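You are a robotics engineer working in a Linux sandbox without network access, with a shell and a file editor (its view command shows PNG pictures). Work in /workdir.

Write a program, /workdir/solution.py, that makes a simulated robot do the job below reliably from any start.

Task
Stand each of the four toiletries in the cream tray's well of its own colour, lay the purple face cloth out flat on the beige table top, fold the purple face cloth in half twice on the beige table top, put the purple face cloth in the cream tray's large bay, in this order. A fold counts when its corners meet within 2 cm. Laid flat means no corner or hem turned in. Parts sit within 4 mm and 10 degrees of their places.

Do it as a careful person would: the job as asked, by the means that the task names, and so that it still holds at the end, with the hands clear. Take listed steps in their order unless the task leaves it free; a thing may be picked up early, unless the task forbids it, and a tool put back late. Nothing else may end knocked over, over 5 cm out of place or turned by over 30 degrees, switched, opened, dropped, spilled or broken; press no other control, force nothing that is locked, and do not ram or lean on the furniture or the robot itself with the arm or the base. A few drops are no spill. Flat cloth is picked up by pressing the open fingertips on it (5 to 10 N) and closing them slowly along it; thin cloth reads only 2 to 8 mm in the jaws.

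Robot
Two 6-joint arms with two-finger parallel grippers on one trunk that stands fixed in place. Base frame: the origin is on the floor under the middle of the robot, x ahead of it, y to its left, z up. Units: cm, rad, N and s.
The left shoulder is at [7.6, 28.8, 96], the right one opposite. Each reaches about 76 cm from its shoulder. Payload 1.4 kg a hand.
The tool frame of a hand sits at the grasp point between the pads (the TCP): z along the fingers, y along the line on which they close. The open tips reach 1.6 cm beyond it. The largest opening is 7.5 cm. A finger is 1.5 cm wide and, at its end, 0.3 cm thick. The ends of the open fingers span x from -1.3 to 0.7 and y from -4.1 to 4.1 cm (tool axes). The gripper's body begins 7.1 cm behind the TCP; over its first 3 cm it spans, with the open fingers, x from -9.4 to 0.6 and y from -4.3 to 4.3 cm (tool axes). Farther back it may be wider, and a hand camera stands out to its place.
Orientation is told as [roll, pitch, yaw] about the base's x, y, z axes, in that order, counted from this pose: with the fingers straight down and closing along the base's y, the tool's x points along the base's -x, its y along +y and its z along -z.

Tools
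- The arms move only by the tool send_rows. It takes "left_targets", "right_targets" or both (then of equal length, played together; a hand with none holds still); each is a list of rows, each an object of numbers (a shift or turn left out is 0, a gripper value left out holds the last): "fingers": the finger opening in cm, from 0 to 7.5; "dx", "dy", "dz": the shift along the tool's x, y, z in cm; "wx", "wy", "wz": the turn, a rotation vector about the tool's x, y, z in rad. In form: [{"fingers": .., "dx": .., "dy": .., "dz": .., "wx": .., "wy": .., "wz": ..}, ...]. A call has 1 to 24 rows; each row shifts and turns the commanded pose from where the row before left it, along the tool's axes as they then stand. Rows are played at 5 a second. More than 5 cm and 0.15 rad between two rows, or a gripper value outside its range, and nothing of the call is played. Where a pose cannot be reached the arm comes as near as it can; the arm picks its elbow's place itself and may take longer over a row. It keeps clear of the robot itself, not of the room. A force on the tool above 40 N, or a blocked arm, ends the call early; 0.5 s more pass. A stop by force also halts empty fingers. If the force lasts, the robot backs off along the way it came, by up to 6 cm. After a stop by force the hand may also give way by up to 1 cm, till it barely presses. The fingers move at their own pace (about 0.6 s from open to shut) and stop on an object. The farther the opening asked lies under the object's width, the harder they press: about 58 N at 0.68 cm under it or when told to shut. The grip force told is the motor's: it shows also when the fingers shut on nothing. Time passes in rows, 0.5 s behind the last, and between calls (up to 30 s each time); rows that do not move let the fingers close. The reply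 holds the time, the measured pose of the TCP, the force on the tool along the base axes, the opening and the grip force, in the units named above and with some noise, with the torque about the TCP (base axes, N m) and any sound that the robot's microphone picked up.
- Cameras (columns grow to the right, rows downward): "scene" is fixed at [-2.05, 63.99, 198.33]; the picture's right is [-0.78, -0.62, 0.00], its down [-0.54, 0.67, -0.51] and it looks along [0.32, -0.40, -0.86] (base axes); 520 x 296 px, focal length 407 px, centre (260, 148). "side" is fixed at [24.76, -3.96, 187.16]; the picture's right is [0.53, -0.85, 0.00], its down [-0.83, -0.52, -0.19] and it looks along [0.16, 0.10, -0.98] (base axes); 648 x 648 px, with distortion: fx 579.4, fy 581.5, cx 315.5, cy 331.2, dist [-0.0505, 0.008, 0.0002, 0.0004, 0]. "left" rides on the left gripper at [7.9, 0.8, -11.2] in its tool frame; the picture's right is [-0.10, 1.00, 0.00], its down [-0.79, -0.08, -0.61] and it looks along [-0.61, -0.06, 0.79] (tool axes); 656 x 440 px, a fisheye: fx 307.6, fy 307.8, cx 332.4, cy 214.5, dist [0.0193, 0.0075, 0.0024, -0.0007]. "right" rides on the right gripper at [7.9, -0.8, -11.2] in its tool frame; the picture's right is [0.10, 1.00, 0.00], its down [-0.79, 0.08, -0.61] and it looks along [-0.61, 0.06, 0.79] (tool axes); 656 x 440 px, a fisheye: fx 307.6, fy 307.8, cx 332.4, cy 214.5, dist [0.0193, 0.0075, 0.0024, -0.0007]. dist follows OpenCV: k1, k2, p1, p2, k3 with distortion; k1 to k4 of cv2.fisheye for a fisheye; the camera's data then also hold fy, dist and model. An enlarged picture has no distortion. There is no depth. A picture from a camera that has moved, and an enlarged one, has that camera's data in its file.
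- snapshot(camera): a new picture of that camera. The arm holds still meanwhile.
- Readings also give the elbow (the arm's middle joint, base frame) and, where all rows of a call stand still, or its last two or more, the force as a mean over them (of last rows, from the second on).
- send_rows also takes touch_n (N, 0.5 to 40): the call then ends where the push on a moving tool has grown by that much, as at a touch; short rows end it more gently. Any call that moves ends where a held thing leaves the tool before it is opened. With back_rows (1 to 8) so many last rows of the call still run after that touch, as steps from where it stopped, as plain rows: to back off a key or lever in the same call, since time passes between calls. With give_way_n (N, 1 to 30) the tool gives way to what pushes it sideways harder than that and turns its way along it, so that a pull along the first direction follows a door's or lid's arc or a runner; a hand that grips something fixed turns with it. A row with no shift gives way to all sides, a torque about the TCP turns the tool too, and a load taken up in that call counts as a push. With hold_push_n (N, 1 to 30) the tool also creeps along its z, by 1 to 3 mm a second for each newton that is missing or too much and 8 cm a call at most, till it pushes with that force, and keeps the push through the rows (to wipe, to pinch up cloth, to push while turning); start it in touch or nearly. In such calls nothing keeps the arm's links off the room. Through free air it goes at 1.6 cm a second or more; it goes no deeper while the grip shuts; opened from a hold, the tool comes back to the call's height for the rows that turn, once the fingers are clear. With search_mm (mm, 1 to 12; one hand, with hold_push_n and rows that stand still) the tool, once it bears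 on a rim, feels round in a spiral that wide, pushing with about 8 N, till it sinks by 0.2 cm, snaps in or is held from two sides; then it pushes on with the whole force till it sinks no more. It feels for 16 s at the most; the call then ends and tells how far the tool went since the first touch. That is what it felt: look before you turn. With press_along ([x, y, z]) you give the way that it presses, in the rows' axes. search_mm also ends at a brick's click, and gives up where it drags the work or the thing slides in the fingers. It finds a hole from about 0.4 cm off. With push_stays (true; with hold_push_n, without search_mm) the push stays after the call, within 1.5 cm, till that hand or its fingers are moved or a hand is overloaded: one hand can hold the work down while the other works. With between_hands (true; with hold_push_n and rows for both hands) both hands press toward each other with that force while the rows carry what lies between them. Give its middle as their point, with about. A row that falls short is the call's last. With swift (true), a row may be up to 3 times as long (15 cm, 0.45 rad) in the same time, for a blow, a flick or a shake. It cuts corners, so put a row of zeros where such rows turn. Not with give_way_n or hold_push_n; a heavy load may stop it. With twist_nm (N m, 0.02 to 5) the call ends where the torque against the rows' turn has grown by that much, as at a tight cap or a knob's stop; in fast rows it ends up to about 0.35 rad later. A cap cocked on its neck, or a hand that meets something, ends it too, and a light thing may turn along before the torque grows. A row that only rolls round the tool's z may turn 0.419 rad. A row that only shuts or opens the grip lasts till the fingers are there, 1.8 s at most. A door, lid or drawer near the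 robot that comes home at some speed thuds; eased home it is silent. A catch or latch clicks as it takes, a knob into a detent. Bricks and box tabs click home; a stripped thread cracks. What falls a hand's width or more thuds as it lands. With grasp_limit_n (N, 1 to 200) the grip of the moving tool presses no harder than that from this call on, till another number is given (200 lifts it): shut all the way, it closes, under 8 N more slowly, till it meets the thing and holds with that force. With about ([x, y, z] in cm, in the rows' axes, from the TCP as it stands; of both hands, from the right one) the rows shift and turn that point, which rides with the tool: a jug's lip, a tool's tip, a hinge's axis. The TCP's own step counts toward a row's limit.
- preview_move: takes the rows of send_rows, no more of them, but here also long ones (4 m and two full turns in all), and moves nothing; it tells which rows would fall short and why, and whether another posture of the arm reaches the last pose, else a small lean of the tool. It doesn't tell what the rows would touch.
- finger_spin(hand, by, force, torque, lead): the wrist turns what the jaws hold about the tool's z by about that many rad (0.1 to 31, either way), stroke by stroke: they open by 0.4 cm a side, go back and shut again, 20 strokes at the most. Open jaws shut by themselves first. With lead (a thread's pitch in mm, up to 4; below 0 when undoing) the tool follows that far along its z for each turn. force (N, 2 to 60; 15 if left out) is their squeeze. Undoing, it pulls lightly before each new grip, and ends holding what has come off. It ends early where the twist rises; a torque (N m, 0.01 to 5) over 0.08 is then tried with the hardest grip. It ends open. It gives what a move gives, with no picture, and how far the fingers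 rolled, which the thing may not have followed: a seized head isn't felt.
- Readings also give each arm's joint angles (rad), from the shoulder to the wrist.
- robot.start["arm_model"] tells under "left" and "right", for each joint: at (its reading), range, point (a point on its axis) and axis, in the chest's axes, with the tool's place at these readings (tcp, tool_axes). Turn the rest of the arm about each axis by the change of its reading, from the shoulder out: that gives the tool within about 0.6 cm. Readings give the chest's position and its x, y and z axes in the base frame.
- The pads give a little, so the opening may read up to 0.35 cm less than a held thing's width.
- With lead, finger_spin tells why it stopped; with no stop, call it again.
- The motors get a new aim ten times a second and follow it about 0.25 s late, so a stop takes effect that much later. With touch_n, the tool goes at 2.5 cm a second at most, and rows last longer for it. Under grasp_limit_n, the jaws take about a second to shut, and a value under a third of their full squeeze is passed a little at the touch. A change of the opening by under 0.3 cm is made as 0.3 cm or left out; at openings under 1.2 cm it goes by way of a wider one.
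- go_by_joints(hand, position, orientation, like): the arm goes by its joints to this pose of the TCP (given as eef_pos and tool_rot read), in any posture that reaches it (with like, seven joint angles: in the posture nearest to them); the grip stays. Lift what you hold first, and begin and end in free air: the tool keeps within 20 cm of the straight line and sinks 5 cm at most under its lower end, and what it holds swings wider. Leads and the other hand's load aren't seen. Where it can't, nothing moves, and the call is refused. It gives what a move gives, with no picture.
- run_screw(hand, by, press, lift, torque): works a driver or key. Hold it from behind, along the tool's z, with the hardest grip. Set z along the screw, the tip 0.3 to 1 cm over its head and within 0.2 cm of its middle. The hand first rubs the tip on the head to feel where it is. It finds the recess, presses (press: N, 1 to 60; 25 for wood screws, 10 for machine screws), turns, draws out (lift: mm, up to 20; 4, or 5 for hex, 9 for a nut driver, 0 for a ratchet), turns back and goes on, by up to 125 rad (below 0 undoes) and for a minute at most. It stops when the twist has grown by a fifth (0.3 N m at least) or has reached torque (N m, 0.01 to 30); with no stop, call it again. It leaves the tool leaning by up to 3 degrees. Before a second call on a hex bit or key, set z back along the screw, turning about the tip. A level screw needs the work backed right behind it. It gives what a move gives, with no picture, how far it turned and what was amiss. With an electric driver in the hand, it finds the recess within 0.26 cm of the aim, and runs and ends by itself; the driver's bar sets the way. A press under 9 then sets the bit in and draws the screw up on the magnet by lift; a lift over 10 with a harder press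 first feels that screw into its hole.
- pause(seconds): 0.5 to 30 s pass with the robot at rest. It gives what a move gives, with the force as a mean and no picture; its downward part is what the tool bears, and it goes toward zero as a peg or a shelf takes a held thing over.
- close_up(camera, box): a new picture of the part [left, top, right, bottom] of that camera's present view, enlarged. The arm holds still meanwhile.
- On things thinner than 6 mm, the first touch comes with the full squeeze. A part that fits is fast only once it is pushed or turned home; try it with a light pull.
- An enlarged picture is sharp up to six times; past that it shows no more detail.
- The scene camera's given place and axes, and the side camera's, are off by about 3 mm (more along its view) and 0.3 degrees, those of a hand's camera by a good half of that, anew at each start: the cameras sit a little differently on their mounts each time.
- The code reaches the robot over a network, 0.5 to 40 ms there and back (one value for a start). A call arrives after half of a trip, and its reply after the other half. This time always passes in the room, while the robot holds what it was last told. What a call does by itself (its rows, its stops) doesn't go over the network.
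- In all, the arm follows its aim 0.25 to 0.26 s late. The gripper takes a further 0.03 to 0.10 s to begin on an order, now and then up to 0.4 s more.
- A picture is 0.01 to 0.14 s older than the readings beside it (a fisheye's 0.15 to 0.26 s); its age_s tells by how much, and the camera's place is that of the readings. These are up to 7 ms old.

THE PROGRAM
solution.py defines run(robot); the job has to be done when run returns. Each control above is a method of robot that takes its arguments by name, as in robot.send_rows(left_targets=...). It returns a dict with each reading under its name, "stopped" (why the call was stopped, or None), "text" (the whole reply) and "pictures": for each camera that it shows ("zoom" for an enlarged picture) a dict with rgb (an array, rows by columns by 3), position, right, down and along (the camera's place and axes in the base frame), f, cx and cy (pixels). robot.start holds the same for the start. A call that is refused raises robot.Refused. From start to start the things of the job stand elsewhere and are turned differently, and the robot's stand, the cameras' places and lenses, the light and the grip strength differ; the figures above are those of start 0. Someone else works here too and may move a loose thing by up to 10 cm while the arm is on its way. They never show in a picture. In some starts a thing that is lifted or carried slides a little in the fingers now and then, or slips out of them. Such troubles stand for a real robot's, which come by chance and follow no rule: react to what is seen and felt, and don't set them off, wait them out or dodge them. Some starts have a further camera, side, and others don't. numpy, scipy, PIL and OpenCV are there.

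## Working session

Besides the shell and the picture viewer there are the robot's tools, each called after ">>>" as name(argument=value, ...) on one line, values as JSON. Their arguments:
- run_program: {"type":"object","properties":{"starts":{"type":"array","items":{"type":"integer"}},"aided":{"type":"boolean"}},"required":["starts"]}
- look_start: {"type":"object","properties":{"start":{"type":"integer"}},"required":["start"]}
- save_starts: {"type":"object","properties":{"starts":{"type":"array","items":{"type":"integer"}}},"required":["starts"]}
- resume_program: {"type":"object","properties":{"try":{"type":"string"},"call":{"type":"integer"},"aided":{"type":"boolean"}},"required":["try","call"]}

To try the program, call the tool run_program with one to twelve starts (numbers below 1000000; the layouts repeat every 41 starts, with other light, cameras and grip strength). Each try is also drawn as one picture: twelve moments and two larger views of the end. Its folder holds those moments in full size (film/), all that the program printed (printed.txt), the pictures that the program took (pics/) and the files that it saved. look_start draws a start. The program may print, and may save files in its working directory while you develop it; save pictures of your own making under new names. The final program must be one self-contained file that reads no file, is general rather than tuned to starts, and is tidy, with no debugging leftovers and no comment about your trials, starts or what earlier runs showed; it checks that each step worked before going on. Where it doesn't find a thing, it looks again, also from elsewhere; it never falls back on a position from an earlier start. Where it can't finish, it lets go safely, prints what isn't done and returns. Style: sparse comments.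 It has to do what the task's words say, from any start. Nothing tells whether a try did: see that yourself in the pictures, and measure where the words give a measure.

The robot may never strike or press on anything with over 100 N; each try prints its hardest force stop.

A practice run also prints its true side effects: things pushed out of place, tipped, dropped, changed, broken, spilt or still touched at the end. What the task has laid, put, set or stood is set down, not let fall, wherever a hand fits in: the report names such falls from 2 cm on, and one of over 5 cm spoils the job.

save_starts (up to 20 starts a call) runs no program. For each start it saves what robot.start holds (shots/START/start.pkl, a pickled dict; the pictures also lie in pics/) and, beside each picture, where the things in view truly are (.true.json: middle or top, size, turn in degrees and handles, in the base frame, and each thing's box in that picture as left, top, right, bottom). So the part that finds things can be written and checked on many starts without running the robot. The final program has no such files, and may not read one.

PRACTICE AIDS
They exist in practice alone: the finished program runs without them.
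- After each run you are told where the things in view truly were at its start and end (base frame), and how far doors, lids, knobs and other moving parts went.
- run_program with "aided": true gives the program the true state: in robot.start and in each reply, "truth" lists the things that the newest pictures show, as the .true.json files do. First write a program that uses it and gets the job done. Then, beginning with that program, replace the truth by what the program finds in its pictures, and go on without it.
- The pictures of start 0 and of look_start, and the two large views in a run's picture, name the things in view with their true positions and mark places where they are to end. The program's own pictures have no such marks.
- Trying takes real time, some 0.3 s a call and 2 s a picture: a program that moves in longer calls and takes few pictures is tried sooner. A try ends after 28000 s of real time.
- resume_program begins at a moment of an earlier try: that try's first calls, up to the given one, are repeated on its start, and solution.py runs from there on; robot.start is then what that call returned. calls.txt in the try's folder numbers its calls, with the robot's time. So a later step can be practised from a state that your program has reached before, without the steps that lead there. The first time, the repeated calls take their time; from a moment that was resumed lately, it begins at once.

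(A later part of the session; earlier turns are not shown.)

```bash
cd /workdir && cat src/h_outline.py src/i_hands.py src/j_cloth.py
```

```text
class Corner:
    """A point of the cloth's outline: its place, the ways along its two edges and how far these run straight."""

    def __init__(self, ring, seen, k, step):
        def stretch(sign, start, end):
            return ring[(k + sign * np.arange(round(start / step), round(end / step) + 1)) % len(ring)]

        lines = []
        for sign in (1, -1):
            points = stretch(sign, 0.8, 3.6)
            way = np.linalg.svd(points - points.mean(0))[2][0]
            lines.append((points.mean(0), way * np.sign(way @ (points[-1] - points[0]))))
        (a, u), (b, v) = lines
        self.edges, self.inward = np.array([u, v]), unit(u + v)
        self.angle = math.acos(np.clip(u @ v, -1, 1))
        apex = a + u * np.linalg.lstsq(np.c_[u, -v], b - a, rcond=1e-3)[0][0]
        self.blunt = norm(ring - apex).min()
        self.at = apex if self.blunt < 0.6 else ring[k]
        self.runs = []
        for sign in (1, -1):
            points = stretch(sign, 0.8, 32) - self.at
            bulge = np.abs(np.tril(left_of(unit(points)) @ points.T)).max(1)
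            self.runs.append(norm(points[np.argmax(np.r_[bulge > 0.3 + 0.025 * norm(points), True]) - 1]))
        self.seen = seen[(k + np.arange(-8, 9)) % len(ring)].mean() > 0.7

    @property
    def squareness(self):
        """About 1 for one of the cloth's own corners lying free, less for the end of a fold."""
        right = math.exp(-((self.angle - np.pi / 2) / 0.3) ** 2)
        return right * (0.5 + 0.25 * np.minimum(np.array(self.runs) / 10, 1).sum()) / (1 + (self.blunt / 0.8) ** 2)


class Outline:
    """The cloth's outline on the table top, merged from some views."""
    CELL, STEP = 0.15, 0.2

    def __init__(self, views, centre, half=36.0, z=TABLE_Z + 0.3):
        self.views = views
        self.origin = np.asarray(centre[:2]) - half
        cells = self.origin + self.CELL * np.stack(np.mgrid[:2 * half / self.CELL, :2 * half / self.CELL], -1)
        cloth, bare = np.zeros((2,) + cells.shape[:2], bool)
        for view in views:
            purple = view.colour('purple')
            clear = ~purple & ~view.hidden & (view.table | view.colour('red') | ~view.by_fingers) & (view.value > 30)
            close = norm(cells - view.origin[:2]) < 1.9 * (view.origin[2] - z)
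            found = view.at(blur(np.dstack([purple, clear]), 0.7), lifted(cells, z)) > 0.5
            cloth |= found[..., 0] & close
            bare |= found[..., 1] & close
        parts = blobs(grown(grown(cloth & ~bare, -1), 1), 20 / self.CELL ** 2)
        self.found, self.corners = bool(parts), []
        if not parts:
            return
        self.mask = ndimage.binary_fill_holes(parts[0])
        self.area, self.centre = self.mask.sum() * self.CELL ** 2, cells[self.mask].mean(0)
        pixels = max(cv2.findContours(self.mask.astype(np.uint8), cv2.RETR_EXTERNAL, cv2.CHAIN_APPROX_NONE)[0], key=len)[:, 0, ::-1]
        seen = grown(bare & ~self.mask, 5)[tuple(pixels.T)]
        ring = ndimage.gaussian_filter1d(cells[tuple(pixels.T)], 1.2, axis=0, mode='wrap')
        length = np.r_[0, np.cumsum(norm(np.diff(ring, axis=0)))]
        even = np.arange(0, length[-1], self.STEP)
        self.ring = np.stack([np.interp(even, length, c) for c in ring.T], -1)
        self.seen = np.interp(even, length, seen) > 0.5
        ahead, back = (np.roll(self.ring, k, 0) - self.ring for k in (-10, 10))
        bend = wrap(bearing(ahead) - bearing(-back))
        bend *= np.sign(bend.sum())
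        peaks = np.nonzero((bend == ndimage.maximum_filter1d(bend, 21, mode='wrap')) & (bend > 0.6))[0]
        self.corners = [c for c in (Corner(self.ring, self.seen, k, self.STEP) for k in peaks) if c.seen]

    def nearest(self, xy, within):
        near = [c for c in self.corners if norm(c.at - xy) < within]
        return min(near, key=lambda c: norm(c.at - xy), default=None)

    def box(self):
        """The rectangle that fits best, as its four corners, and how far the outline strays from it near each of them."""
        (x, y), size, angle = cv2.minAreaRect(self.ring.astype(np.float32))
        pose, half = np.array([x, y, rad(angle)]), np.array(size) / 2
        local = within(pose, self.ring)
        side = np.argmin(np.c_[half - local, half + local], 1)
        lines = []
        for k in range(4):
            points = self.ring[side == k] if (side == k).sum() > 5 else self.ring
            vx, vy, px, py = cv2.fitLine(points.astype(np.float32), cv2.DIST_HUBER, 0.2, 0.01, 0.01).ravel()
            lines.append((np.array([-vy, vx]), vx * py - vy * px))
        corners = np.array([np.linalg.lstsq(np.array([a[0], b[0]]), np.array([a[1], b[1]]), rcond=1e-3)[0]
                            for a, b in zip(lines, lines[1:] + lines[:1])], float)
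        return corners, norm(corners[:, None] - self.ring).min(1)


def hem_shift(view, edge, inward):
    """How far inward of `edge` a close view shows the cloth's outline; None if it shows none there."""
    close = Outline([view], edge, 12)
    if not close.found:
        return None
    local = within(np.r_[edge, bearing(inward)], close.ring[close.seen])
    local = local[(np.abs(local[:, 0]) < 3.5) & (np.abs(local[:, 1]) < 4.5)]
    return np.median(local[:, 0]) if len(local) > 8 else None


def lower_length(view, corner, way, along, radius):
    """How far a fold of this radius lies from the lower layer's hem, beside that hem's corner; None if the view hides either."""
    close = Outline([view], corner + 7 * (way + along), 22)
    if not close.found:
        return None
    u, v = (close.ring - corner) @ way, (close.ring - corner) @ along
    straight = close.seen & (np.abs(np.roll(u, 4) - np.roll(u, -4)) < 0.6) & (v > 0.5) & (v < 8)
    hem, fold = u[straight & (np.abs(u) < 3.5)], u[straight & (np.abs(u - 16) < 6)]
    view.dbg = close.ring[straight]
    if min(len(hem), len(fold)) < 6:
        return None
    slope = (np.median(fold) - (view.origin[:2] - corner) @ way) / (view.origin[2] - TABLE_Z)
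    return np.median(fold) - slope * (radius - 0.3) - radius * (math.hypot(1, slope) - 1) - np.median(hem)


def aimed(heading, lean, yaw):
    """Fingers leaning toward `heading`, and turned about themselves to face `yaw`."""
    return tool(heading, lean) @ turn(np.asarray(heading - yaw)[..., None] * UP)


def rolled(R, inward, roll):
    """Tool axes tipped so that the fingers point `inward` by this angle."""
    return turn(-roll * lifted(left_of(inward), 0)) @ R


def yielding(arm, xy, depth):
    """How far the soft arm slides outward when it is aimed `depth` under the table top."""
    return 0.022 * depth * (norm(xy - arm.kin.base) - 20) * unit(xy - arm.kin.base)


class ClothHands:
    """Looks at the cloth, pinches it, carries it and lets it go."""
    OPEN = 3.5
    # layers: how far in they are pinned, the opening, the hand's roll before and after, the least reading of a full hold
    SCOOPS = {2: (3.0, 5.0, rad([8, 14]), 0.35), 4: (4.5, 7.0, rad([11, 18]), 0.8)}

    def __init__(self, bot):
        self.bot, self.world = bot, bot.world

    def viewpoint(self, arm, centre, aside):
        """(cost, pose) from which this hand's camera takes in the cloth about `centre`."""
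        side = np.sign(arm.kin.base[1])
        back, shift, yaw, lean = (a.ravel() for a in np.meshgrid([22, 18, 27, 33], np.array([0, 6, 13, -6]), rad([0, 20, 40, -15]), rad([20, 30])))
        yaw = -side * (yaw + 0.012 * aside)
        R = tool(yaw, lean)
        eye = centre + np.c_[-back, side * (aside + shift)]
        p = lifted(eye, 101.0) - (R @ CAMERA) * [1, 1, 0]
        cost = np.abs(back - 22 - 25 * (lean - 0.35)) / 10 + np.abs(shift) / 10 + np.abs(yaw - bearing(centre - eye) * 0.4) + lean
        cost[(arm.room(p, R, self.OPEN, elbow=0.7) < 2) | (norm(p[:, :2] - arm.kin.base) < 17)] = np.inf
        return cost.min(), (p[cost.argmin()], R[cost.argmin()])

    def observe(self, centre, z):
        """The cloth's whole outline at the height z, looked for about `centre`; None if it is not there."""
        bot, views, target = self.bot, [], centre
        for aside in (17, 22, 13):
            options = {arm: self.viewpoint(arm, target, aside) for arm in bot.arms}
            if max(cost for cost, _ in options.values()) > 2.2:
                arm = min(bot.arms, key=lambda a: norm(target - a.kin.base))
                options = {arm: self.viewpoint(arm, target, 14 - aside)}
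                if not np.isfinite(options[arm][0]):
                    options[arm] = 0, bot.lookout(arm, target, ahead=aside)
                bot.make_way(arm, options[arm][1][0])
            bot.go({arm: pose for arm, (_, pose) in options.items()}, fingers=7.5, rest=2)
            views += [bot.look(arm) for arm in options]
            outline = Outline(views, centre, z=z)
            if not outline.found:
                return None
            trace('outline', bot, outline)
            if outline.seen.mean() > 0.93:
                break
            centre = outline.centre
            target = (centre + outline.ring[~outline.seen].mean(0)) / 2
        return outline

    def pinch_axes(self, arm, xy, yaw=None):
        """(cost, tool axes) for a pinch at `xy` with both fingertips level, facing `yaw` or the reverse if possible."""
        heading = arm.heading(xy)
        wanted = heading if yaw is None else heading + wrap(yaw - heading, np.pi)
        yaws, leans = (a.ravel() for a in np.meshgrid(wanted + rad([0, -12, 12, -25, 25, -45, 45, -70, 70]), rad(np.arange(0, 41, 5))))
        R = tool(yaws, leans)
        gap = np.min([arm.room(*by_tip(lifted(xy, z), R), self.OPEN, elbow=elbow) for z, elbow in ((74.5, 1.0), (81, 0.8))], 0)
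        cost = np.where(gap > 0.1, np.abs(yaws - wanted) + leans + 0.5 / (np.clip(gap, 0.1, 1.5) + 0.3) - 0.28, np.inf)
        return cost.min(), R[cost.argmin()]

    def edge_axes(self, arm, spots, opening, roll=0.0, ignore=()):
        """(cost, level tool axes at the first spot) for each of the two ways to close across an edge
        that passes through the spots, [(xy, inward), ...]."""
        turns, leans = np.meshgrid([np.pi / 2, -np.pi / 2], rad(np.arange(0, 41, 5)))
        gap, low = 9.0, 74.5 + opening / 2 * math.sin(roll)
        for xy, inward in spots:
            R = rolled(tool(bearing(inward) + turns, leans), inward, roll)
            for z, elbow in ((low, 1.0), (81, 0.8)):
                gap = np.minimum(gap, arm.room(*by_tip(lifted(xy, z), R), opening, ignore, elbow))
        yaws = bearing(spots[0][1]) + turns
        cost = np.where(gap > 0.1, leans + 0.25 * np.abs(wrap(yaws - arm.heading(spots[0][0]))) + 0.5 / (np.clip(gap, 0.1, 1.5) + 0.3), np.inf)
        return [(cost[k, j], tool(yaws[k, j], leans[k, j])) for j, k in enumerate(cost.argmin(0)) if np.isfinite(cost[k, j])]

    def apart(self, poses):
        """The clearance between the two hands at these poses."""
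        (a, ra), (b, rb) = (arm.balls(arm.kin.inverse(p, R)[0], self.OPEN) for arm, (p, R) in poses.items())
        return (norm(a[:, None] - b) - ra[:, None] - rb).min()

    def hover(self, spots, opening=7.5):
        """Takes the hands over their spots, {arm: (xy, tool axes)}, and gives their views."""
        bot = self.bot
        goals = {arm: by_tip(lifted(xy, 81.0), R) for arm, (xy, R) in spots.items()}
        if len(goals) == 1:
            bot.make_way(*goals.keys(), *(g[0] for g in goals.values()))
        if any(arm.room(*pose, opening) < 0.5 for arm, pose in goals.items()):
            opening = self.OPEN
        bot.go(goals, fingers=opening, rest=2)
        return {arm: bot.look(arm) for arm in goals}

    def close_on(self, spots, opening=OPEN, depth=1.7):
        """Presses the open fingertips on the cloth and shuts them. Gives the hands that caught nothing."""
        bot = self.bot
        bot.play({arm: [by_tip(lifted(xy, 77.0), R)] for arm, (xy, R) in spots.items()}, step=2.5, fingers=opening, rest=1)
        bot.play({arm: [by_tip(lifted(xy, 75.2), R), by_tip(lifted(xy, 74.3), R), by_tip(lifted(xy - yielding(arm, xy, depth), TABLE_Z - depth), R)]
                  for arm, (xy, R) in spots.items()}, step=1.5, rest=1, press=True)
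        bot.grip(spots, 0.0)
        trace('pinch', bot, spots)
        return [arm for arm in spots if arm.opening < 0.08]

    def pinch(self, corners, inset=2.0):
        """Pinches the cloth at its corners, {arm: (corner, tool axes)}. Gives the corners as they were last seen."""
        bot, todo, corners = self.bot, list(corners), dict(corners)
        for attempt in range(4):
            spots = {arm: (corners[arm][0].at + inset * corners[arm][0].inward, corners[arm][1]) for arm in todo}
            if attempt:
                bot.play({arm: [by_tip(lifted(xy, 81.0), R)] for arm, (xy, R) in spots.items()}, fingers=7.5, rest=2)
            views = {arm: bot.look(arm) for arm in todo} if attempt else self.hover(spots)
            for arm, view in views.items():
                old, R = corners[arm]
                close = Outline([view], old.at, 16)
                corner = close.nearest(old.at, 3.0) if close.found else None
                trace('close', bot, arm, close, old, corner)
                if corner is None and not (close.found and norm(close.ring - old.at).min() < 1.5):
                    raise Trouble('the cloth has shifted')
                corners[arm] = corner or old, R
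                spots[arm] = corners[arm][0].at + (inset + 0.4 * attempt) * corners[arm][0].inward, R
            todo = self.close_on(spots)
            if not todo:
                return {arm: corner for arm, (corner, _) in corners.items()}
        raise Trouble('the fingers catch no cloth')

    def scoop(self, arm, edge, inward, R, layers):
        """Takes hold of all layers at a hem: one finger pins them while the other comes in along the table top."""
        bot, depth = self.bot, 1.5
        pin, opening, rolls, least = self.SCOOPS[layers]
        view = self.hover({arm: (edge + (pin - opening / 2) * inward, rolled(R, inward, rolls[0]))})[arm]
        shift = hem_shift(view, edge, inward)
        if shift is None:
            raise Trouble('the cloth has shifted')
        xy = edge + (shift + pin - opening / 2) * inward

        def pose(xy, z, share):
            roll = rolls[0] + share * (rolls[1] - rolls[0])
            return by_tip(lifted(xy, z + max(opening * (1 - share), 1) / 2 * math.sin(roll)), rolled(R, inward, roll))

        bot.play({arm: [pose(xy, 78.2, 0)]}, step=2.5, fingers=opening, rest=1)
        aim = xy - yielding(arm, xy, depth)
        bot.play({arm: [pose(xy, 75.4, 0), pose(xy, 74.4, 0), pose(aim, TABLE_Z - depth, 0)]}, step=1.5, rest=1, press=True)
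        for share, rest in ((0.5, 1), (1.0, 2)):
            way = [pose(aim + inward * share * opening / 2, TABLE_Z - depth, share)]
            bot.play({arm: way}, step=2.5, fingers=opening * (1 - share), rest=rest, press=True)
        trace('scoop', bot, arm, shift, R)
        if arm.opening < least:
            raise Trouble('the fingers did not get all layers')

    def reaching(self, arm, tip, yaw):
        """The pose with the fingertips at `tip`, facing `yaw`, that leans the least; None if there is none."""
        heading, leans = arm.heading(tip), np.arange(0, 1.0, 0.03)
        p, R = by_tip(tip, aimed(heading, leans, heading + np.clip(wrap(yaw - heading), -1.85, 1.85)))
        q, margin = arm.kin.inverse(p, R)
        good = (margin > 0.16) & (q[:, 2] > (0.95 if tip[2] < 80 else 0.8))
        return (p[good.argmax()], R[good.argmax()]) if good.any() else None

    def carrying(self, arm, tip, yaw):
        pose = self.reaching(arm, np.asarray(tip, float), yaw)
        if pose is None:
            raise Trouble(f'the {arm.name} hand does not reach that far')
        return pose

    def carry(self, ways, step=2.5, rest=0):
        """Moves hands that hold cloth through their poses, {arm: [pose, ...]}."""
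        for _ in range(4):
            if self.bot.play(ways, step=step, rest=rest, press=True) or any(arm.opening < 0.08 for arm in ways):
                break
            if self.bot.forced:
                raise Trouble(f'stopped with the cloth: {self.bot.stopped}')
            done = min(np.argmin([norm(p - arm.pose[0]) for p, _ in way]) for arm, way in ways.items())
            ways = {arm: way[min(done + ('short' in self.bot.stopped), len(way) - 1):] for arm, way in ways.items()}
        if any(arm.opening < 0.08 for arm in ways):
            raise Trouble('the cloth has left the fingers')

    def release(self, arms):
        self.bot.grip(arms, self.OPEN)
        self.bot.rise({arm: arm.pose[0][2] + 7 for arm in arms}, step=2.5)

    def slip_out(self, arm, way, opening):
        """Lets go of a scooped hem, drawing the lower finger from under it."""
        self.bot.move(arm, arm.pose[0] + lifted(way, 0), fingers=opening, rest=2)
        self.bot.rise({arm: arm.pose[0][2] + 7}, step=2.5)

    def let_go(self):
        """Lays down whatever a failed step has left in the fingers."""
        arms = [arm for arm in self.bot.arms if arm.opening < 2.0]
        holding = [arm for arm in arms if arm.opening >= 0.08 and arm.tip[2] > 79]
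        ways = {}
        for arm in holding:
            for z in (76.0, 80.0, 88.0):
                pose = self.reaching(arm, lifted([max(arm.tip[0] - 0.4 * (arm.tip[2] - z), 31), arm.tip[1]], z), facing(arm.pose[1]))
                if pose and arm.room(*pose, self.OPEN) > 0.3:
                    ways[arm] = [pose]
                    break
        if ways:
            self.bot.play(ways, step=2.5)
        if arms:
            self.release(arms)


def best_place(bot, red):
    """(score, middle) of the best place for the flat cloth, with the red tray at the pose `red`."""
    world, half = bot.world, CLOTH_SIDE / 2
    middles = np.stack(np.mgrid[42.5:52:1.0, -20:22:0.5], -1).reshape(-1, 2)
    edge = middles[:, None] + sides([half, half], 13, 0)[0]
    gaps = [world.on_table(edge) - 0.5, world.from_leaflet(edge) - 0.5, box_distance(within(world.pose('kit'), edge), KIT_HALF)]
    if red is not None:
        gaps.append(box_distance(within(red, edge), RED_HALF))
    room = np.min(gaps, (0, 2))
    reach = np.max([norm(middles + [half - 1.3, np.sign(arm.kin.base[1]) * (half - 1.3)] - arm.kin.base) for arm in bot.arms], 0)
    score = np.minimum(room, 3.5) + 0.1 * np.minimum(room, 7) - 0.05 * reach - np.maximum(reach - 58, 0) - 0.1 * np.abs(middles[:, 0] - 44.5)
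    return score.max(), middles[score.argmax()]


class Flattener:
    """Works the cloth toward lying flat at its place, one move at a time."""

    def __init__(self, hands):
        self.hands, self.bot = hands, hands.bot
        self.held_at = self.own_corners = np.zeros((0, 2))

    def worth(self, corner):
        fresh = norm(self.held_at - corner.at).min(initial=9) > 4
        own = norm(self.own_corners - corner.at).min(initial=9) < 5
        return corner.squareness * (1 if fresh else 0.7) + 0.25 * fresh * (corner.angle < 2.2) + 0.6 * own

    def pair_worth(self, a, b):
        """How likely the cloth is to hang flat when held at these two corners."""
        span = norm(a.at - b.at)
        straight = min(max((run for run, edge in zip(c.runs, c.edges) if edge @ (o.at - c.at) > 0.95 * span), default=0) for c, o in ((a, b), (b, a)))
        return self.worth(a) + self.worth(b) + 0.4 * min(straight / span, 1) - 0.15 * max(span - CLOTH_SIDE - 1.5, 0)

    def best_pair(self, outline):
        """The two corners to lift the cloth by, {arm: (corner, tool axes)}; None if it has to be drawn over first."""
        hands, left, right = self.hands, self.bot.left, self.bot.right
        pairs = sorted(((self.pair_worth(a, b), a, b) for a, b in itertools.permutations(outline.corners, 2)
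                        if a.at[1] > b.at[1] and norm(a.at - b.at) > 10), key=lambda p: -p[0])
        for worth, a, b in pairs:
            if worth < pairs[0][0] - 0.45:
                break
            spots = {arm: c.at + 2 * c.inward for arm, c in ((left, a), (right, b))}
            axes = {arm: hands.pinch_axes(arm, xy) for arm, xy in spots.items()}
            if all(np.isfinite(cost) for cost, _ in axes.values()):
                if hands.apart({arm: by_tip(lifted(spots[arm], 75), R) for arm, (_, R) in axes.items()}) > 2.0:
                    return {left: (a, axes[left][1]), right: (b, axes[right][1])}
        return None

    def draw_over(self, outline, place, high):
        """Drags the cloth by its best corner across its place, so that the rest of it trails within the other hand's reach."""
        hands, options = self.hands, []
        side = 1 if outline.centre[1] < place[1] else -1
        for corner, arm in itertools.product(outline.corners, self.bot.arms):
            start = corner.at + 2 * corner.inward
            cost, R = hands.pinch_axes(arm, start)
            for x, beyond in itertools.product((34, 38, 42, 46), (12, 8, 4, 0, -4)):
                goal = np.array([x, place[1] + side * beyond])
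                if norm(goal - arm.kin.base) < 59 and (high or norm(goal - start) > 6):
                    room = self.bot.world.clearance(lifted(np.linspace(start, goal, 8)[2:], 75)).min()
                    detour = 0.01 * abs(x - start[0]) - 0.02 * beyond - 0.03 * min(room, 8)
                    options.append((0.3 * cost - self.worth(corner) + 0.01 * start[0] + detour, corner, arm, R, goal))
        cost, corner, arm, R, goal = min(options, key=lambda o: o[0], default=[np.inf] * 5)
        if not np.isfinite(cost):
            raise Trouble('no corner of the cloth can be reached')
        self.bot.make_way(arm, corner.at, goal, place - [0, side * 12])
        hands.pinch({arm: (corner, R)})
        start, yaw = arm.tip[:2], facing(R)
        stops = [(start + (goal - start) * t, z) for t, z in zip(np.linspace(0, 1, 6), (76.5, 77.5, 77.5, 77.5, 77, 74.9))]
        if high:
            back = np.array([goal[0], place[1] - side * 8])
            stops = [(start, 80), (start, 96), ((start + back) / 2, 105)]
            stops += [(back + (goal - back) * t, z) for t, z in ((0, 107), (0.3, 94), (0.6, 83), (0.9, 77), (1, 74.9))]
        hands.carry({arm: [hands.carrying(arm, lifted(xy, z), yaw + t * wrap(arm.heading(goal) - yaw))
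                           for (xy, z), t in zip(stops, np.linspace(0, 1, len(stops)))]}, step=3.0)
        hands.release([arm])
        self.held_at, self.own_corners = np.zeros((0, 2)), goal[None] if high else np.zeros((0, 2))
        return (place + goal) / 2 if high else (outline.centre + goal - start + goal) / 2

    def spread(self, pair, place):
        """Lifts the cloth with both hands, draws it taut and lays it down with the side up that was up."""
        bot, hands, arms = self.bot, self.hands, self.bot.arms
        corners = hands.pinch(pair)
        line = bot.left.tip[:2] - bot.right.tip[:2]
        away = sum(corner.inward for corner in corners.values()) @ left_of(unit(line)) > 0.3
        span, end = norm(line), place[0] + (1 if away else -1) * (CLOTH_SIDE / 2 - 1.2)
        yaws = {arm: np.clip(facing(arm.pose[1]) + np.pi / 2 - bearing(line), -0.6, 0.6) for arm in arms}

        def hangs_free(x):
            hem = lifted(np.c_[np.full(7, x), place[1] + np.linspace(-15, 15, 7)], 78)
            tips = {arm: np.array([x, place[1] + np.sign(arm.kin.base[1]) * 11, 108]) for arm in arms}
            return x > 26 and bot.world.clearance(hem).min() > 1 and all(hands.reaching(arm, tip, yaws[arm]) for arm, tip in tips.items())

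        tops = end + (-1 if away else 1) * np.arange(31.0, 15, -1.5)
        top = next(filter(hangs_free, tops), tops[-1])

        def through(*stops):
            return {arm: [hands.carrying(arm, [x, place[1] + np.sign(arm.kin.base[1]) * apart / 2, z], yaws[arm]) for x, z, apart in stops]
                    for arm in arms}

        middle = np.clip((bot.left.tip[0] + bot.right.tip[0]) / 2, 36, 55)
        ways = through((middle, 90, span - 1), ((middle + top) / 2, 100, span - 1), (top, 108, span - 1))
        hands.carry({arm: [hands.carrying(arm, arm.tip + 4 * UP, facing(arm.pose[1]))] + way for arm, way in ways.items()}, 3.0, 1)
        for span in np.arange(min(span + 1, 42), 43, 2.0):
            hands.carry(through((top, 108, span)), rest=1)
            taut = norm(bot.left.tip - bot.right.tip)
            trace('stretch', bot, span, taut, away)
            if span - taut > 1.3:
                break
        stops = ((-0.03, 106), (0.33, 90), (0.7, 79.5), (0.96, 76), (1, 74.9))
        hands.carry(through(*((top + t * (end - top), z, taut + 0.2) for t, z in stops)), rest=1)
        self.held_at, self.own_corners = np.array([arm.tip[:2] for arm in arms]), np.zeros((0, 2))
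        hands.release(arms)
        return place

    def advance(self, outline, place, stacked):
        """Makes the next move, and tells where the cloth should lie after it."""
        pair = None if stacked else self.best_pair(outline)
        return self.spread(pair, place) if pair else self.draw_over(outline, place, stacked)
```

```bash
cd /workdir && cat src/a_geo.py src/e_arm.py src/f_bot.py
```

```text
"""Packs the shower kit: four toiletries into their wells, then the face cloth flat, folded twice and into the bay."""
import collections
import itertools
import math

import cv2
import numpy as np
from scipy import ndimage
from scipy.spatial.transform import Rotation

TABLE_Z = 74.0
TABLE_SIZE = np.array([80.0, 122.0])
FLOOR_Z = 74.4
RIM_Z = 77.4
RING_Z = 76.15
KIT_HALF = np.array([14.5, 16.0])
BAY_X = -4.3
WELL_X = 10.0
RED_HALF = 8.0
LEAFLET_HALF = np.array([9.7, 21.0])
LEAFLET_HEIGHT = 26.5
LEAFLET_SLOPE = 0.48
CLOTH_SIDE = 29.5
PLATE = (17.0, 47.0, 85.0)  # the robot's stand reaches this far ahead, aside and up

# colour: radius, height, place of its well across the cream tray
TOILETRIES = {'pink': (2.5, 5.0, -3.85), 'green': (1.4, 7.4, -11.55),
              'orange': (1.75, 9.9, 3.85), 'blue': (2.1, 10.9, 11.55)}

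DOWN = np.diag([-1.0, 1.0, -1.0])
UP = np.array([0.0, 0.0, 1.0])
TIP = np.array([-0.3, 0.0, 1.6])
CAMERA = np.array([7.9, 0.0, -11.2])
rad = np.radians


def norm(v):
    return np.linalg.norm(v, axis=-1)


def unit(v):
    v = np.asarray(v, float)
    return v / (norm(v)[..., None] + 1e-12)


def wrap(angle, period=2 * np.pi):
    return (angle + period / 2) % period - period / 2


def bearing(v):
    return np.arctan2(v[..., 1], v[..., 0])


def toward(angle):
    return np.stack([np.cos(angle), np.sin(angle)], -1)


def left_of(v):
    return np.stack([-v[..., 1], v[..., 0]], -1)


def lifted(xy, z):
    xy = np.asarray(xy, float)[..., :2]
    return np.concatenate([xy, np.broadcast_to(z, xy.shape[:-1])[..., None]], -1)


def placed(pose, xy):
    """Points of a frame (x, y, yaw) in the base frame."""
    xy, u = np.asarray(xy, float), toward(pose[2])
    return pose[:2] + xy[..., :1] * u + xy[..., 1:2] * left_of(u)


def within(pose, xy):
    d, u = np.asarray(xy, float)[..., :2] - pose[:2], toward(pose[2])
    return np.stack([d @ u, d @ left_of(u)], -1)


def box_distance(xy, half):
    d = np.abs(xy) - half
    return norm(np.maximum(d, 0)) + np.minimum(d.max(-1), 0)


def turn(vec):
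    vec = np.asarray(vec, float)
    return Rotation.from_rotvec(vec.reshape(-1, 3)).as_matrix().reshape(vec.shape + (3,))


def rotvec(R):
    return Rotation.from_matrix(R.reshape(-1, 3, 3)).as_rotvec().reshape(R.shape[:-1])


def flipped(R):
    return np.swapaxes(R, -1, -2)


def apply(R, v):
    return (R @ np.asarray(v, float)[..., None])[..., 0]


def tool(yaw, lean=0.0, roll=0.0):
    """Fingers down, leaning by `lean` toward the heading `yaw` and by `roll` to its left."""
    yaw, lean, roll = (np.asarray(a, float)[..., None] for a in (yaw, lean, roll))
    return turn(yaw * UP) @ turn(lean * [0, -1, 0]) @ turn(roll * [1, 0, 0]) @ DOWN


def facing(R):
    return bearing(R[..., 1]) - np.pi / 2


def by_tip(tip, R):
    return np.asarray(tip, float) - apply(R, TIP), R


def blend(a, b, t):
    t = np.asarray(t, float)[..., None]
    return a[0] + (b[0] - a[0]) * t, a[1] @ turn(rotvec(a[1].T @ b[1]) * t)


class Kinematics:
    JOINTS = [0, 1, 3, 4, 5, 6]

    def __init__(self, model, chest):
        j = self.JOINTS
        self.at, self.range = np.array(model['at'])[j], np.array(model['range'])[j]
        self.point = np.array(model['point'])[j] + chest
        self.axis = unit(np.array(model['axis'])[j])
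        self.tcp = np.array(model['tcp']) + chest
        self.axes = Rotation.from_matrix(np.array(model['tool_axes']).T).as_matrix()
        self.base = self.point[0][:2]

    def forward(self, q):
        """Tool place and axes, and a point on each joint with its axis."""
        steps = turn((q - self.at)[..., None] * self.axis)
        R, t = np.broadcast_to(np.eye(3), q.shape[:-1] + (3, 3)), np.zeros(q.shape[:-1] + (3,))
        points, axes = [], []
        for j, (p, a) in enumerate(zip(self.point, self.axis)):
            points.append(R @ p + t)
            axes.append(R @ a)
            R = R @ steps[..., j, :, :]
            t = points[-1] - R @ p
        return R @ self.tcp + t, R @ self.axes, np.stack(points, -2), np.stack(axes, -2)

    def inverse(self, p, R):
        """Joint angles, and their least distance to a limit (negative where the pose is out of reach)."""
        p, R = np.broadcast_arrays(np.asarray(p, float)[..., None], R)
        p = p[..., 0]
        heading = bearing(p[..., :2] - 4 * R[..., :2, 0] - 14 * R[..., :2, 2] - self.base)
        q = np.tile(self.at, heading.shape + (1,))
        q[..., 0] = heading * self.axis[0, 2]
        q[..., 1:4] = 0.7, 1.5, 0.7
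        q[..., 5] = wrap(bearing(R[..., 1]) - np.pi / 2 - heading) * self.axis[5, 2]
        q, error = self.refine(p, R, q, 16)
        margin = np.minimum(q - self.range[:, 0], self.range[:, 1] - q).min(-1)
        return q, np.where(error < 0.05, margin, -1.0)

    def refine(self, p, R, q, rounds):
        for _ in range(rounds):
            pp, RR, points, axes = self.forward(q)
            e = np.concatenate([p - pp, 20 * rotvec(R @ flipped(RR))], -1)
            if np.abs(e).max() < 0.02:
                break
            Jt = np.concatenate([np.cross(axes, pp[..., None, :] - points), 20 * axes], -1)
            dq = np.linalg.solve(Jt @ flipped(Jt) + 0.3 * np.eye(6), Jt @ e[..., None])[..., 0]
            q = q + dq * np.minimum(1, 0.5 / (np.abs(dq).max(-1, keepdims=True) + 1e-9))
        return q, np.abs(e).max(-1)


def hand_shape(opening):
    """Balls (x, y, z, radius) that cover the hand, in tool axes."""
    balls = [(x, side * (opening / 2 + 0.08 * back), 1.6 - back, 0.3) for back in (0.3, 1.6, 3.1, 4.6, 6.1, 7.6)
             for x in np.linspace(0.4, -0.9 - 0.5 * back, 2 + int(back / 2.5)) for side in (-1, 1)]
    balls += [(x, y, -8.1, 1.0) for x in np.linspace(-8.4, -0.4, 5) for y in np.linspace(-3.6, 3.6, 5)]
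    balls += [(x, y, -11.5, 2.2) for x in (-7.4, -4.4, -1.4) for y in (-4, 0, 4)]
    return np.array(balls + [(-4.1, 0, -15, 4.5), (-4.1, 0, -21, 5), (3.5, 0, -13, 2), (7.9, 0, -11.2, 2.8)])


class Arm:
    """One arm's readings, and where its hand truly is once the joint offsets are allowed for."""
    GIVE = np.array([0, 0.24, 0.17, 0.45, 1.2, 0]) / 1000

    def __init__(self, name, start, world):
        self.name, self.world = name, world
        self.kin = Kinematics(start['arm_model'][name], np.array(start['chest position']))
        self.slack, self.tint, self.held, self.aim = np.zeros(6), None, None, None
        # The offsets tilt the hand but leave its grasp point true at a pose in the middle of the reach.
        self.middle = self.kin.inverse(lifted(self.kin.base + [33, 0], 90), DOWN)[0]
        p, _, points, axes = self.kin.forward(self.middle)
        self.zeroing, self.middle_sag = np.cross(axes, p - points).T, self.sag(self.middle)
        self.read(start)

    def read(self, reply):
        n = self.name
        self.read_p = np.array(reply[n + '_eef_pos'], float)
        self.read_R = Rotation.from_euler('xyz', reply[n + '_tool_rot']).as_matrix() @ DOWN
        self.read_q = np.array(reply[n + '_joint angles'])[Kinematics.JOINTS]
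        self.opening = reply[n + '_opening']
        self.force = np.array(reply.get(n + '_mean force', reply[n + '_contact_force']))

    def sag(self, q):
        """How far the hand's weight bends each joint."""
        p, R, points, axes = self.kin.forward(q)
        return self.GIVE * (np.cross(UP, p + R @ [-2, 0, -13] - points) * axes).sum(1)

    def error(self, q, offsets, slack):
        """The shift and turn from the pose that is read at these joint angles to the true one."""
        true = q + offsets + slack + self.sag(q) - self.middle_sag
        p, R, _, _ = self.kin.forward(np.array([q, true, self.middle, self.middle + offsets]))
        return p[1] - p[0] - (p[3] - p[2]), R[1] @ R[0].T

    def corrected(self, offsets, slack):
        shift, rotation = self.error(self.read_q, offsets, slack)
        return self.read_p + shift, rotation @ self.read_R

    @property
    def pose(self):
        return self.corrected(self.world.offsets(self.name), self.slack)

    @property
    def tip(self):
        p, R = self.pose
        return p + R @ TIP

    def joints(self):
        return self.kin.refine(*self.pose, self.read_q, 3)[0]

    def heading(self, p):
        return bearing(np.asarray(p)[..., :2] - self.kin.base)

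    def as_read(self, p, R):
        """What the readings will be when the hand truly has this pose."""
        offsets = self.world.offsets(self.name)
        q, margin = self.kin.inverse(p, R)
        shift, rotation = self.error(q - offsets if margin > -0.5 else self.read_q, offsets, self.slack)
        return p - shift, rotation.T @ R

    def load(self):
        colour, foot, axis = self.held
        p, R = self.pose
        return colour, p + R @ foot, R @ axis

    def hold(self, colour, foot, axis):
        p, R = self.pose
        self.held = colour, R.T @ (foot - p), R.T @ axis

    def holds(self):
        """Whether the fingers still have the toiletry, if only by its cap."""
        return self.opening > 2 * TOILETRIES[self.held[0]][0] * CAP_SHARE - 0.5

    def balls(self, q, opening):
        p, R, joints, _ = self.kin.forward(q)
        shape = hand_shape(opening)
        forearm = joints[..., 3:4, :] + (joints[..., 2:3, :] - joints[..., 3:4, :]) * np.linspace(0, 1, 5)[:, None]
        centres = np.concatenate([p[..., None, :] + shape[:, :3] @ flipped(R), forearm], -2)
        return centres, np.r_[shape[:, 3], [4.5] * 5]

    def solve(self, p, R, elbow):
        """Joint angles for these poses, and which of them are within easy reach."""
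        q, margin = self.kin.inverse(p, R)
        read = q - self.world.offsets(self.name)
        free = np.minimum(read - self.kin.range[:, 0], self.kin.range[:, 1] - read).min(-1)
        return q, (np.minimum(margin, free) > 0.04) & (q[..., 2] > elbow)

    def gaps(self, q, opening, ignore=(), flying=False):
        """The clearance of hand and forearm. When `flying`, the fingertips and the load must keep off the table too."""
        centres, radii = self.balls(q, opening)
        gaps = self.world.clearance(centres, ignore) - radii
        gaps = np.where((radii > 0.5) | flying, np.minimum(gaps, centres[..., 2] - radii - TABLE_Z), gaps).min(-1)
        stand = np.maximum(centres[..., 0] - PLATE[0], centres[..., 2] - PLATE[2]) - radii
        gaps = np.where(stand.min(-1) > 1.2, gaps, np.minimum(gaps, -1))
        if flying and self.held:
            p, R = self.kin.forward(q)[:2]
            hull = p[..., None, :] + cylinder(*self.held, 0) @ flipped(R)
            gaps = np.minimum(gaps, np.minimum(self.world.clearance(hull, ignore), hull[..., 2] - TABLE_Z - 1).min(-1))
        return gaps

    def room(self, p, R, opening, ignore=(), elbow=0.8, flying=False):
        """The clearance at these poses; far below zero where they are out of easy reach."""
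        q, good = self.solve(p, R, elbow)
        room = np.full(good.shape, -99.0)
        if good.any():
            room[good] = self.gaps(q[good], opening, ignore, flying)
        return room

    def column(self, q, levels):
        """Joint angles that raise the hand from `q` to each level, drawn in and leaned out only as the reach demands."""
        p, R = self.kin.forward(q)[:2]
        pull, lean = (a.ravel() for a in np.meshgrid([0, 0.7, 1.5, 2.5, 4, 6, 8, 11, 14, 18], rad([0, 6, 14, 25])))
        out = lifted(toward(self.heading(p)), 0)
        raised, good = self.solve(lifted(p - pull[:, None] * out, 0) + levels[:, None, None] * UP,
                                  turn(lean[:, None] * np.cross(out, UP)) @ R, 0.7)
        best = np.where(good, pull + 25 * lean, np.inf).argmin(1)
        column = [q]
        for k, level in enumerate(levels):
            column.append(raised[k, best[k]] if level > p[2] + 0.3 and good[k].any() else column[-1])
        return np.array(column[1:])

    def route(self, p, R, opening, step):
        """Poses that lead to the goal as low as there is room for; None if every way is blocked."""
        goal, margin = self.kin.inverse(p, R)
        if margin < -0.05:
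            return None
        levels = min(self.pose[0][2], p[2]) + np.array([0, 1.2, 2.5, 4, 5.5, 7.5, 9.5, 12, 14.5, 17, 20, 23])
        ends = [self.column(q, np.minimum(levels, 103)) for q in (self.joints(), goal)]
        tucked = [np.tile(self.kin.inverse(lifted(self.kin.base + 15 * toward(a), 99), tool(a))[0], (len(levels), 1))
                  for a in (self.heading(self.pose[0]), self.heading(p))]
        for stops in (ends, ends[:1] + tucked + ends[1:]):
            grid = np.concatenate([np.linspace(a, b, 2 + int(np.abs(b - a).max() / 0.035))[:-1] for a, b in zip(stops, stops[1:])] + [ends[1][None]])
            places, axes = self.kin.forward(grid)[:2]
            way = cheapest_way(places, self.gaps(grid, opening, flying=True), 0.04 if self.held else 0.004)
            if way:
                return thinned([(places[node], axes[node]) for node in way[:-1]] + [(p, R)], step)
        return None


def cheapest_way(places, gaps, dread):
    """Nodes (stage, level) through a grid of hand places, from the foot of its first column to the foot of its last."""
    risk = np.maximum(2.6 - gaps, 0) ** 2 + dread * (places[..., 2] - TABLE_Z) + 1e6 * (gaps < 0.25)
    climb = [0.25 * (places[i, :, 2] - places[i, 0, 2]) + np.cumsum(np.maximum(min(gaps[i, 0], 0.5) - 0.3 - gaps[i], 0)) * fear
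             for i, fear in ((0, 100), (-1, 1e6))]
    total, came = climb[0] + np.minimum(risk[0], 30), []
    levels = np.arange(len(total))
    for stage in risk[1:]:
        options = total + np.where(np.abs(levels[:, None] - levels) > 1, np.inf, 0.15 * np.abs(levels[:, None] - levels))
        came.append(options.argmin(1))
        total = options.min(1) + stage
    total += climb[1]
    if total.min() > 1e5:
        return None
    way = [total.argmin()]
    for before in came[::-1]:
        way.insert(0, before[way[0]])
    return [(0, k) for k in range(way[0])] + list(enumerate(way)) + [(len(came), k) for k in range(way[-1] - 1, -1, -1)]


def rows_between(a, b, step):
    return max(norm(b[0] - a[0]) / step, norm(rotvec(a[1].T @ b[1])) / 0.14)


def thinned(poses, step):
    """Leaves out the poses that one straight row passes anyway."""
    kept = poses[:1]
    for pose, following in zip(poses[1:], poses[2:]):
        stray = norm(np.cross(pose[0] - kept[-1][0], unit(following[0] - kept[-1][0])))
        if rows_between(kept[-1], following, step) > 0.97 or stray > 0.4:
            kept.append(pose)
    return kept[1:] + poses[-1:]


class Trouble(Exception):
    """A step did not work; the caller looks again and has another try."""


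class Hopeless(Exception):
    """Further tries would not help."""


class Bot:
    """Moves the hands to true poses and takes corrected pictures."""

    def __init__(self, robot):
        pictures = robot.start['pictures']
        self.room_views = [FixedView(pictures[name]) for name in ('scene', 'side') if name in pictures]
        self.robot, self.world = robot, World(find_table(self.room_views))
        self.left, self.right = self.arms = [Arm(n, robot.start, self.world) for n in ('left', 'right')]
        self.stopped, self.forced = None, False

    def other(self, arm):
        return self.right if arm is self.left else self.left

    def send(self, rows, **options):
        try:
            reply = self.robot.send_rows(**{arm.name + '_targets': r for arm, r in rows.items()}, **options)
        except self.robot.Refused as refusal:
            raise Trouble(f'refused: {refusal}')
        for arm in self.arms:
            arm.read(reply)
        self.stopped = reply['stopped'] or next((str(v) for k, v in reply.items() if 'out of reach' in k), None)
        self.forced = bool(reply['stopped']) and 'held thing' not in self.stopped
        trace('send', self, rows, reply)
        return self.stopped is None

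    def play(self, paths, step=4.0, fingers=None, rest=0, press=False, **options):
        """Runs the hands together through lists of poses. With `press` the next move starts from this one's aim."""
        aims = {arm: [arm.aim or (arm.read_p, arm.read_R)] + [arm.as_read(*pose) for pose in path] for arm, path in paths.items()}
        rows = {arm: [] for arm in aims}
        for i in range(max(map(len, aims.values())) - 1):
            legs = {arm: (a[min(i, len(a) - 1)], a[min(i + 1, len(a) - 1)]) for arm, a in aims.items()}
            need = max(rows_between(a, b, step) for a, b in legs.values())
            for arm, (a, b) in legs.items():
                p, R = blend(a, b, np.linspace(0, 1, math.ceil(need) + 1)) if need > 0.003 else ([], [])
                for k in range(len(p) - 1):
                    values = np.r_[R[k].T @ (p[k + 1] - p[k]), rotvec(R[k].T @ R[k + 1])]
                    rows[arm].append(dict(zip(('dx', 'dy', 'dz', 'wx', 'wy', 'wz'), values.tolist())))
        for arm, r in rows.items():
            r += [{} for _ in range(max(rest, not r))]
            if fingers is not None:
                r[0]['fingers'] = float(fingers)
            arm.aim = None
        for i in range(0, len(r), 24):
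            if not self.send({arm: r[i:i + 24] for arm, r in rows.items()}, **options):
                return False
        for arm in aims:
            arm.aim = aims[arm][-1] if press else None
        return True

    def move(self, arm, p, R=None, **options):
        return self.play({arm: [(np.asarray(p, float), arm.pose[1] if R is None else R)]}, **options)

    def rise(self, heights, **options):
        """Raises hands to these heights, {arm: z}."""
        paths = {}
        for arm, z in heights.items():
            levels = np.linspace(arm.pose[0][2], z, 2 + int(max(z - arm.pose[0][2], 0) / 2.4))[1:]
            paths[arm] = list(zip(*arm.kin.forward(arm.column(arm.joints(), levels))[:2]))
        return self.play(paths, **options)

    def grip(self, arms, opening, rest=1):
        self.send({arm: [{'fingers': float(opening)}] + [{} for _ in range(rest)] for arm in arms})

    def go(self, goals, fingers=None, rest=1):
        """Takes hands to poses in free air along planned ways; one after the other if they hinder each other."""
        def astray(arm):
            return norm(arm.pose[0] - goals[arm][0]) > 2.0 or norm(rotvec(arm.pose[1].T @ goals[arm][1])) > 0.15

        cramped = fingers is not None and any(arm.gaps(arm.joints(), fingers) < 1 and fingers > arm.opening + 0.3 for arm in goals)
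        for attempt, arms in enumerate([list(goals)] + [[arm] for arm in goals] * 2):
            if attempt and not astray(arms[0]):
                continue
            step = 3.0 if any(arm.held for arm in arms) else 4.6
            paths = {arm: arm.route(*goals[arm], max(arm.opening, 0 if cramped else fingers or 0), step) for arm in arms}
            for arm, path in paths.items():
                arm.slack = np.zeros(6)
                if path is None:
                    raise Trouble(f'no free way for the {arm.name} hand')
            self.play(paths, step, None if cramped else fingers, rest)
            if self.forced or any(arm.held and not arm.holds() for arm in arms):
                raise Trouble(f'stopped on the way: {self.stopped}')
        if any(astray(arm) for arm in goals):
            raise Trouble(f'a hand falls short: {self.stopped}')
        if cramped:
            self.grip(goals, fingers, 2)

    def settle(self, arm, p, R, within=0.1):
        """Repeats a short move till the soft joints have got there."""
        for _ in range(4):
            self.move(arm, p, R, step=2.5, rest=1)
            if norm(arm.pose[0] - p) < within or self.stopped:
                break

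    def park(self, *arms):
        goals = {}
        for arm in arms:
            heading = 1.0 * np.sign(arm.kin.base[1])
            p = lifted(arm.kin.base + 19 * toward(heading), 99.0)
            if norm(arm.pose[0] - p) > 3:
                goals[arm] = p, tool(heading)
        if goals:
            self.go(goals, rest=0)

    def make_way(self, arm, *places):
        other = self.other(arm)
        if any(np.sign(other.kin.base[1]) * (other.pose[0][1] - p[1]) < 32 for p in places):
            self.park(other)

    def look(self, arm):
        view = View(self.robot.snapshot(camera=arm.name)['pictures'][arm.name], arm.tint)
        arm.tint = view.tint
        other = self.other(arm)
        view.hidden |= view.behind(*other.balls(other.joints(), other.opening))
        self.world.digest(arm, view)
        trace('look', self, arm, view)
        return view

    def lookout(self, arm, target, turned=0.0, ahead=14.0, height=98.0):
        """A free pose whose camera has `target` in plain view, about `ahead` cm in front of it."""
        heading = arm.heading(target)
        yaw, lean, away, z = (a.ravel() for a in np.meshgrid(heading + turned + rad([0, -20, 20, -45, 45, -70, 70]), rad([0, 15, 30]),
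                                                             [ahead, ahead + 6, ahead + 13, ahead + 21], [height, height - 4]))
        R = tool(yaw, lean)
        p = lifted(target[:2] - toward(yaw) * (away + 20 * lean)[:, None], z) - (R @ CAMERA) * [1, 1, 0]
        cost = np.abs(yaw - heading - turned) + lean + (away - ahead) / 10 + (height - z) / 10
        cost[arm.room(p, R, 7.5, flying=True) < 2] = np.inf
        if not np.isfinite(cost.min()):
            raise Trouble(f'no place to look from for the {arm.name} hand')
        return p[cost.argmin()], R[cost.argmin()]

    def watch(self, targets, turned=0.0, ahead=14.0):
        """Views of places on the table, {arm: xy}."""
        goals = {arm: self.lookout(arm, np.asarray(xy, float), turned, ahead) for arm, xy in targets.items()}
        if len(goals) == 2 and norm(goals[self.left][0] - goals[self.right][0]) < 30:
            return [view for arm in goals for view in self.watch({arm: targets[arm]}, turned, ahead)]
        if len(goals) == 1:
            self.make_way(*goals.keys(), *(g[0] for g in goals.values()))
        self.go(goals, None if any(arm.held for arm in goals) else 7.5, rest=2)
        return [self.look(arm) for arm in goals]

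    def scan(self, first=(), turned=0.0):
        """Views of the places `first`, then of all the table, one after another."""
        right_edge = self.world.pose('table')[1] - TABLE_SIZE[1] / 2
        columns = right_edge + np.array([14, 36, 58, 80, 100])
        for x, y in [xy[:2] for xy in first] + [(38, y) for y in columns] + [(60, y) for y in columns[::-1]]:
            try:
                yield from self.watch({self.left if y > 3 else self.right: [x, y]}, turned)
            except Trouble:
                continue
```

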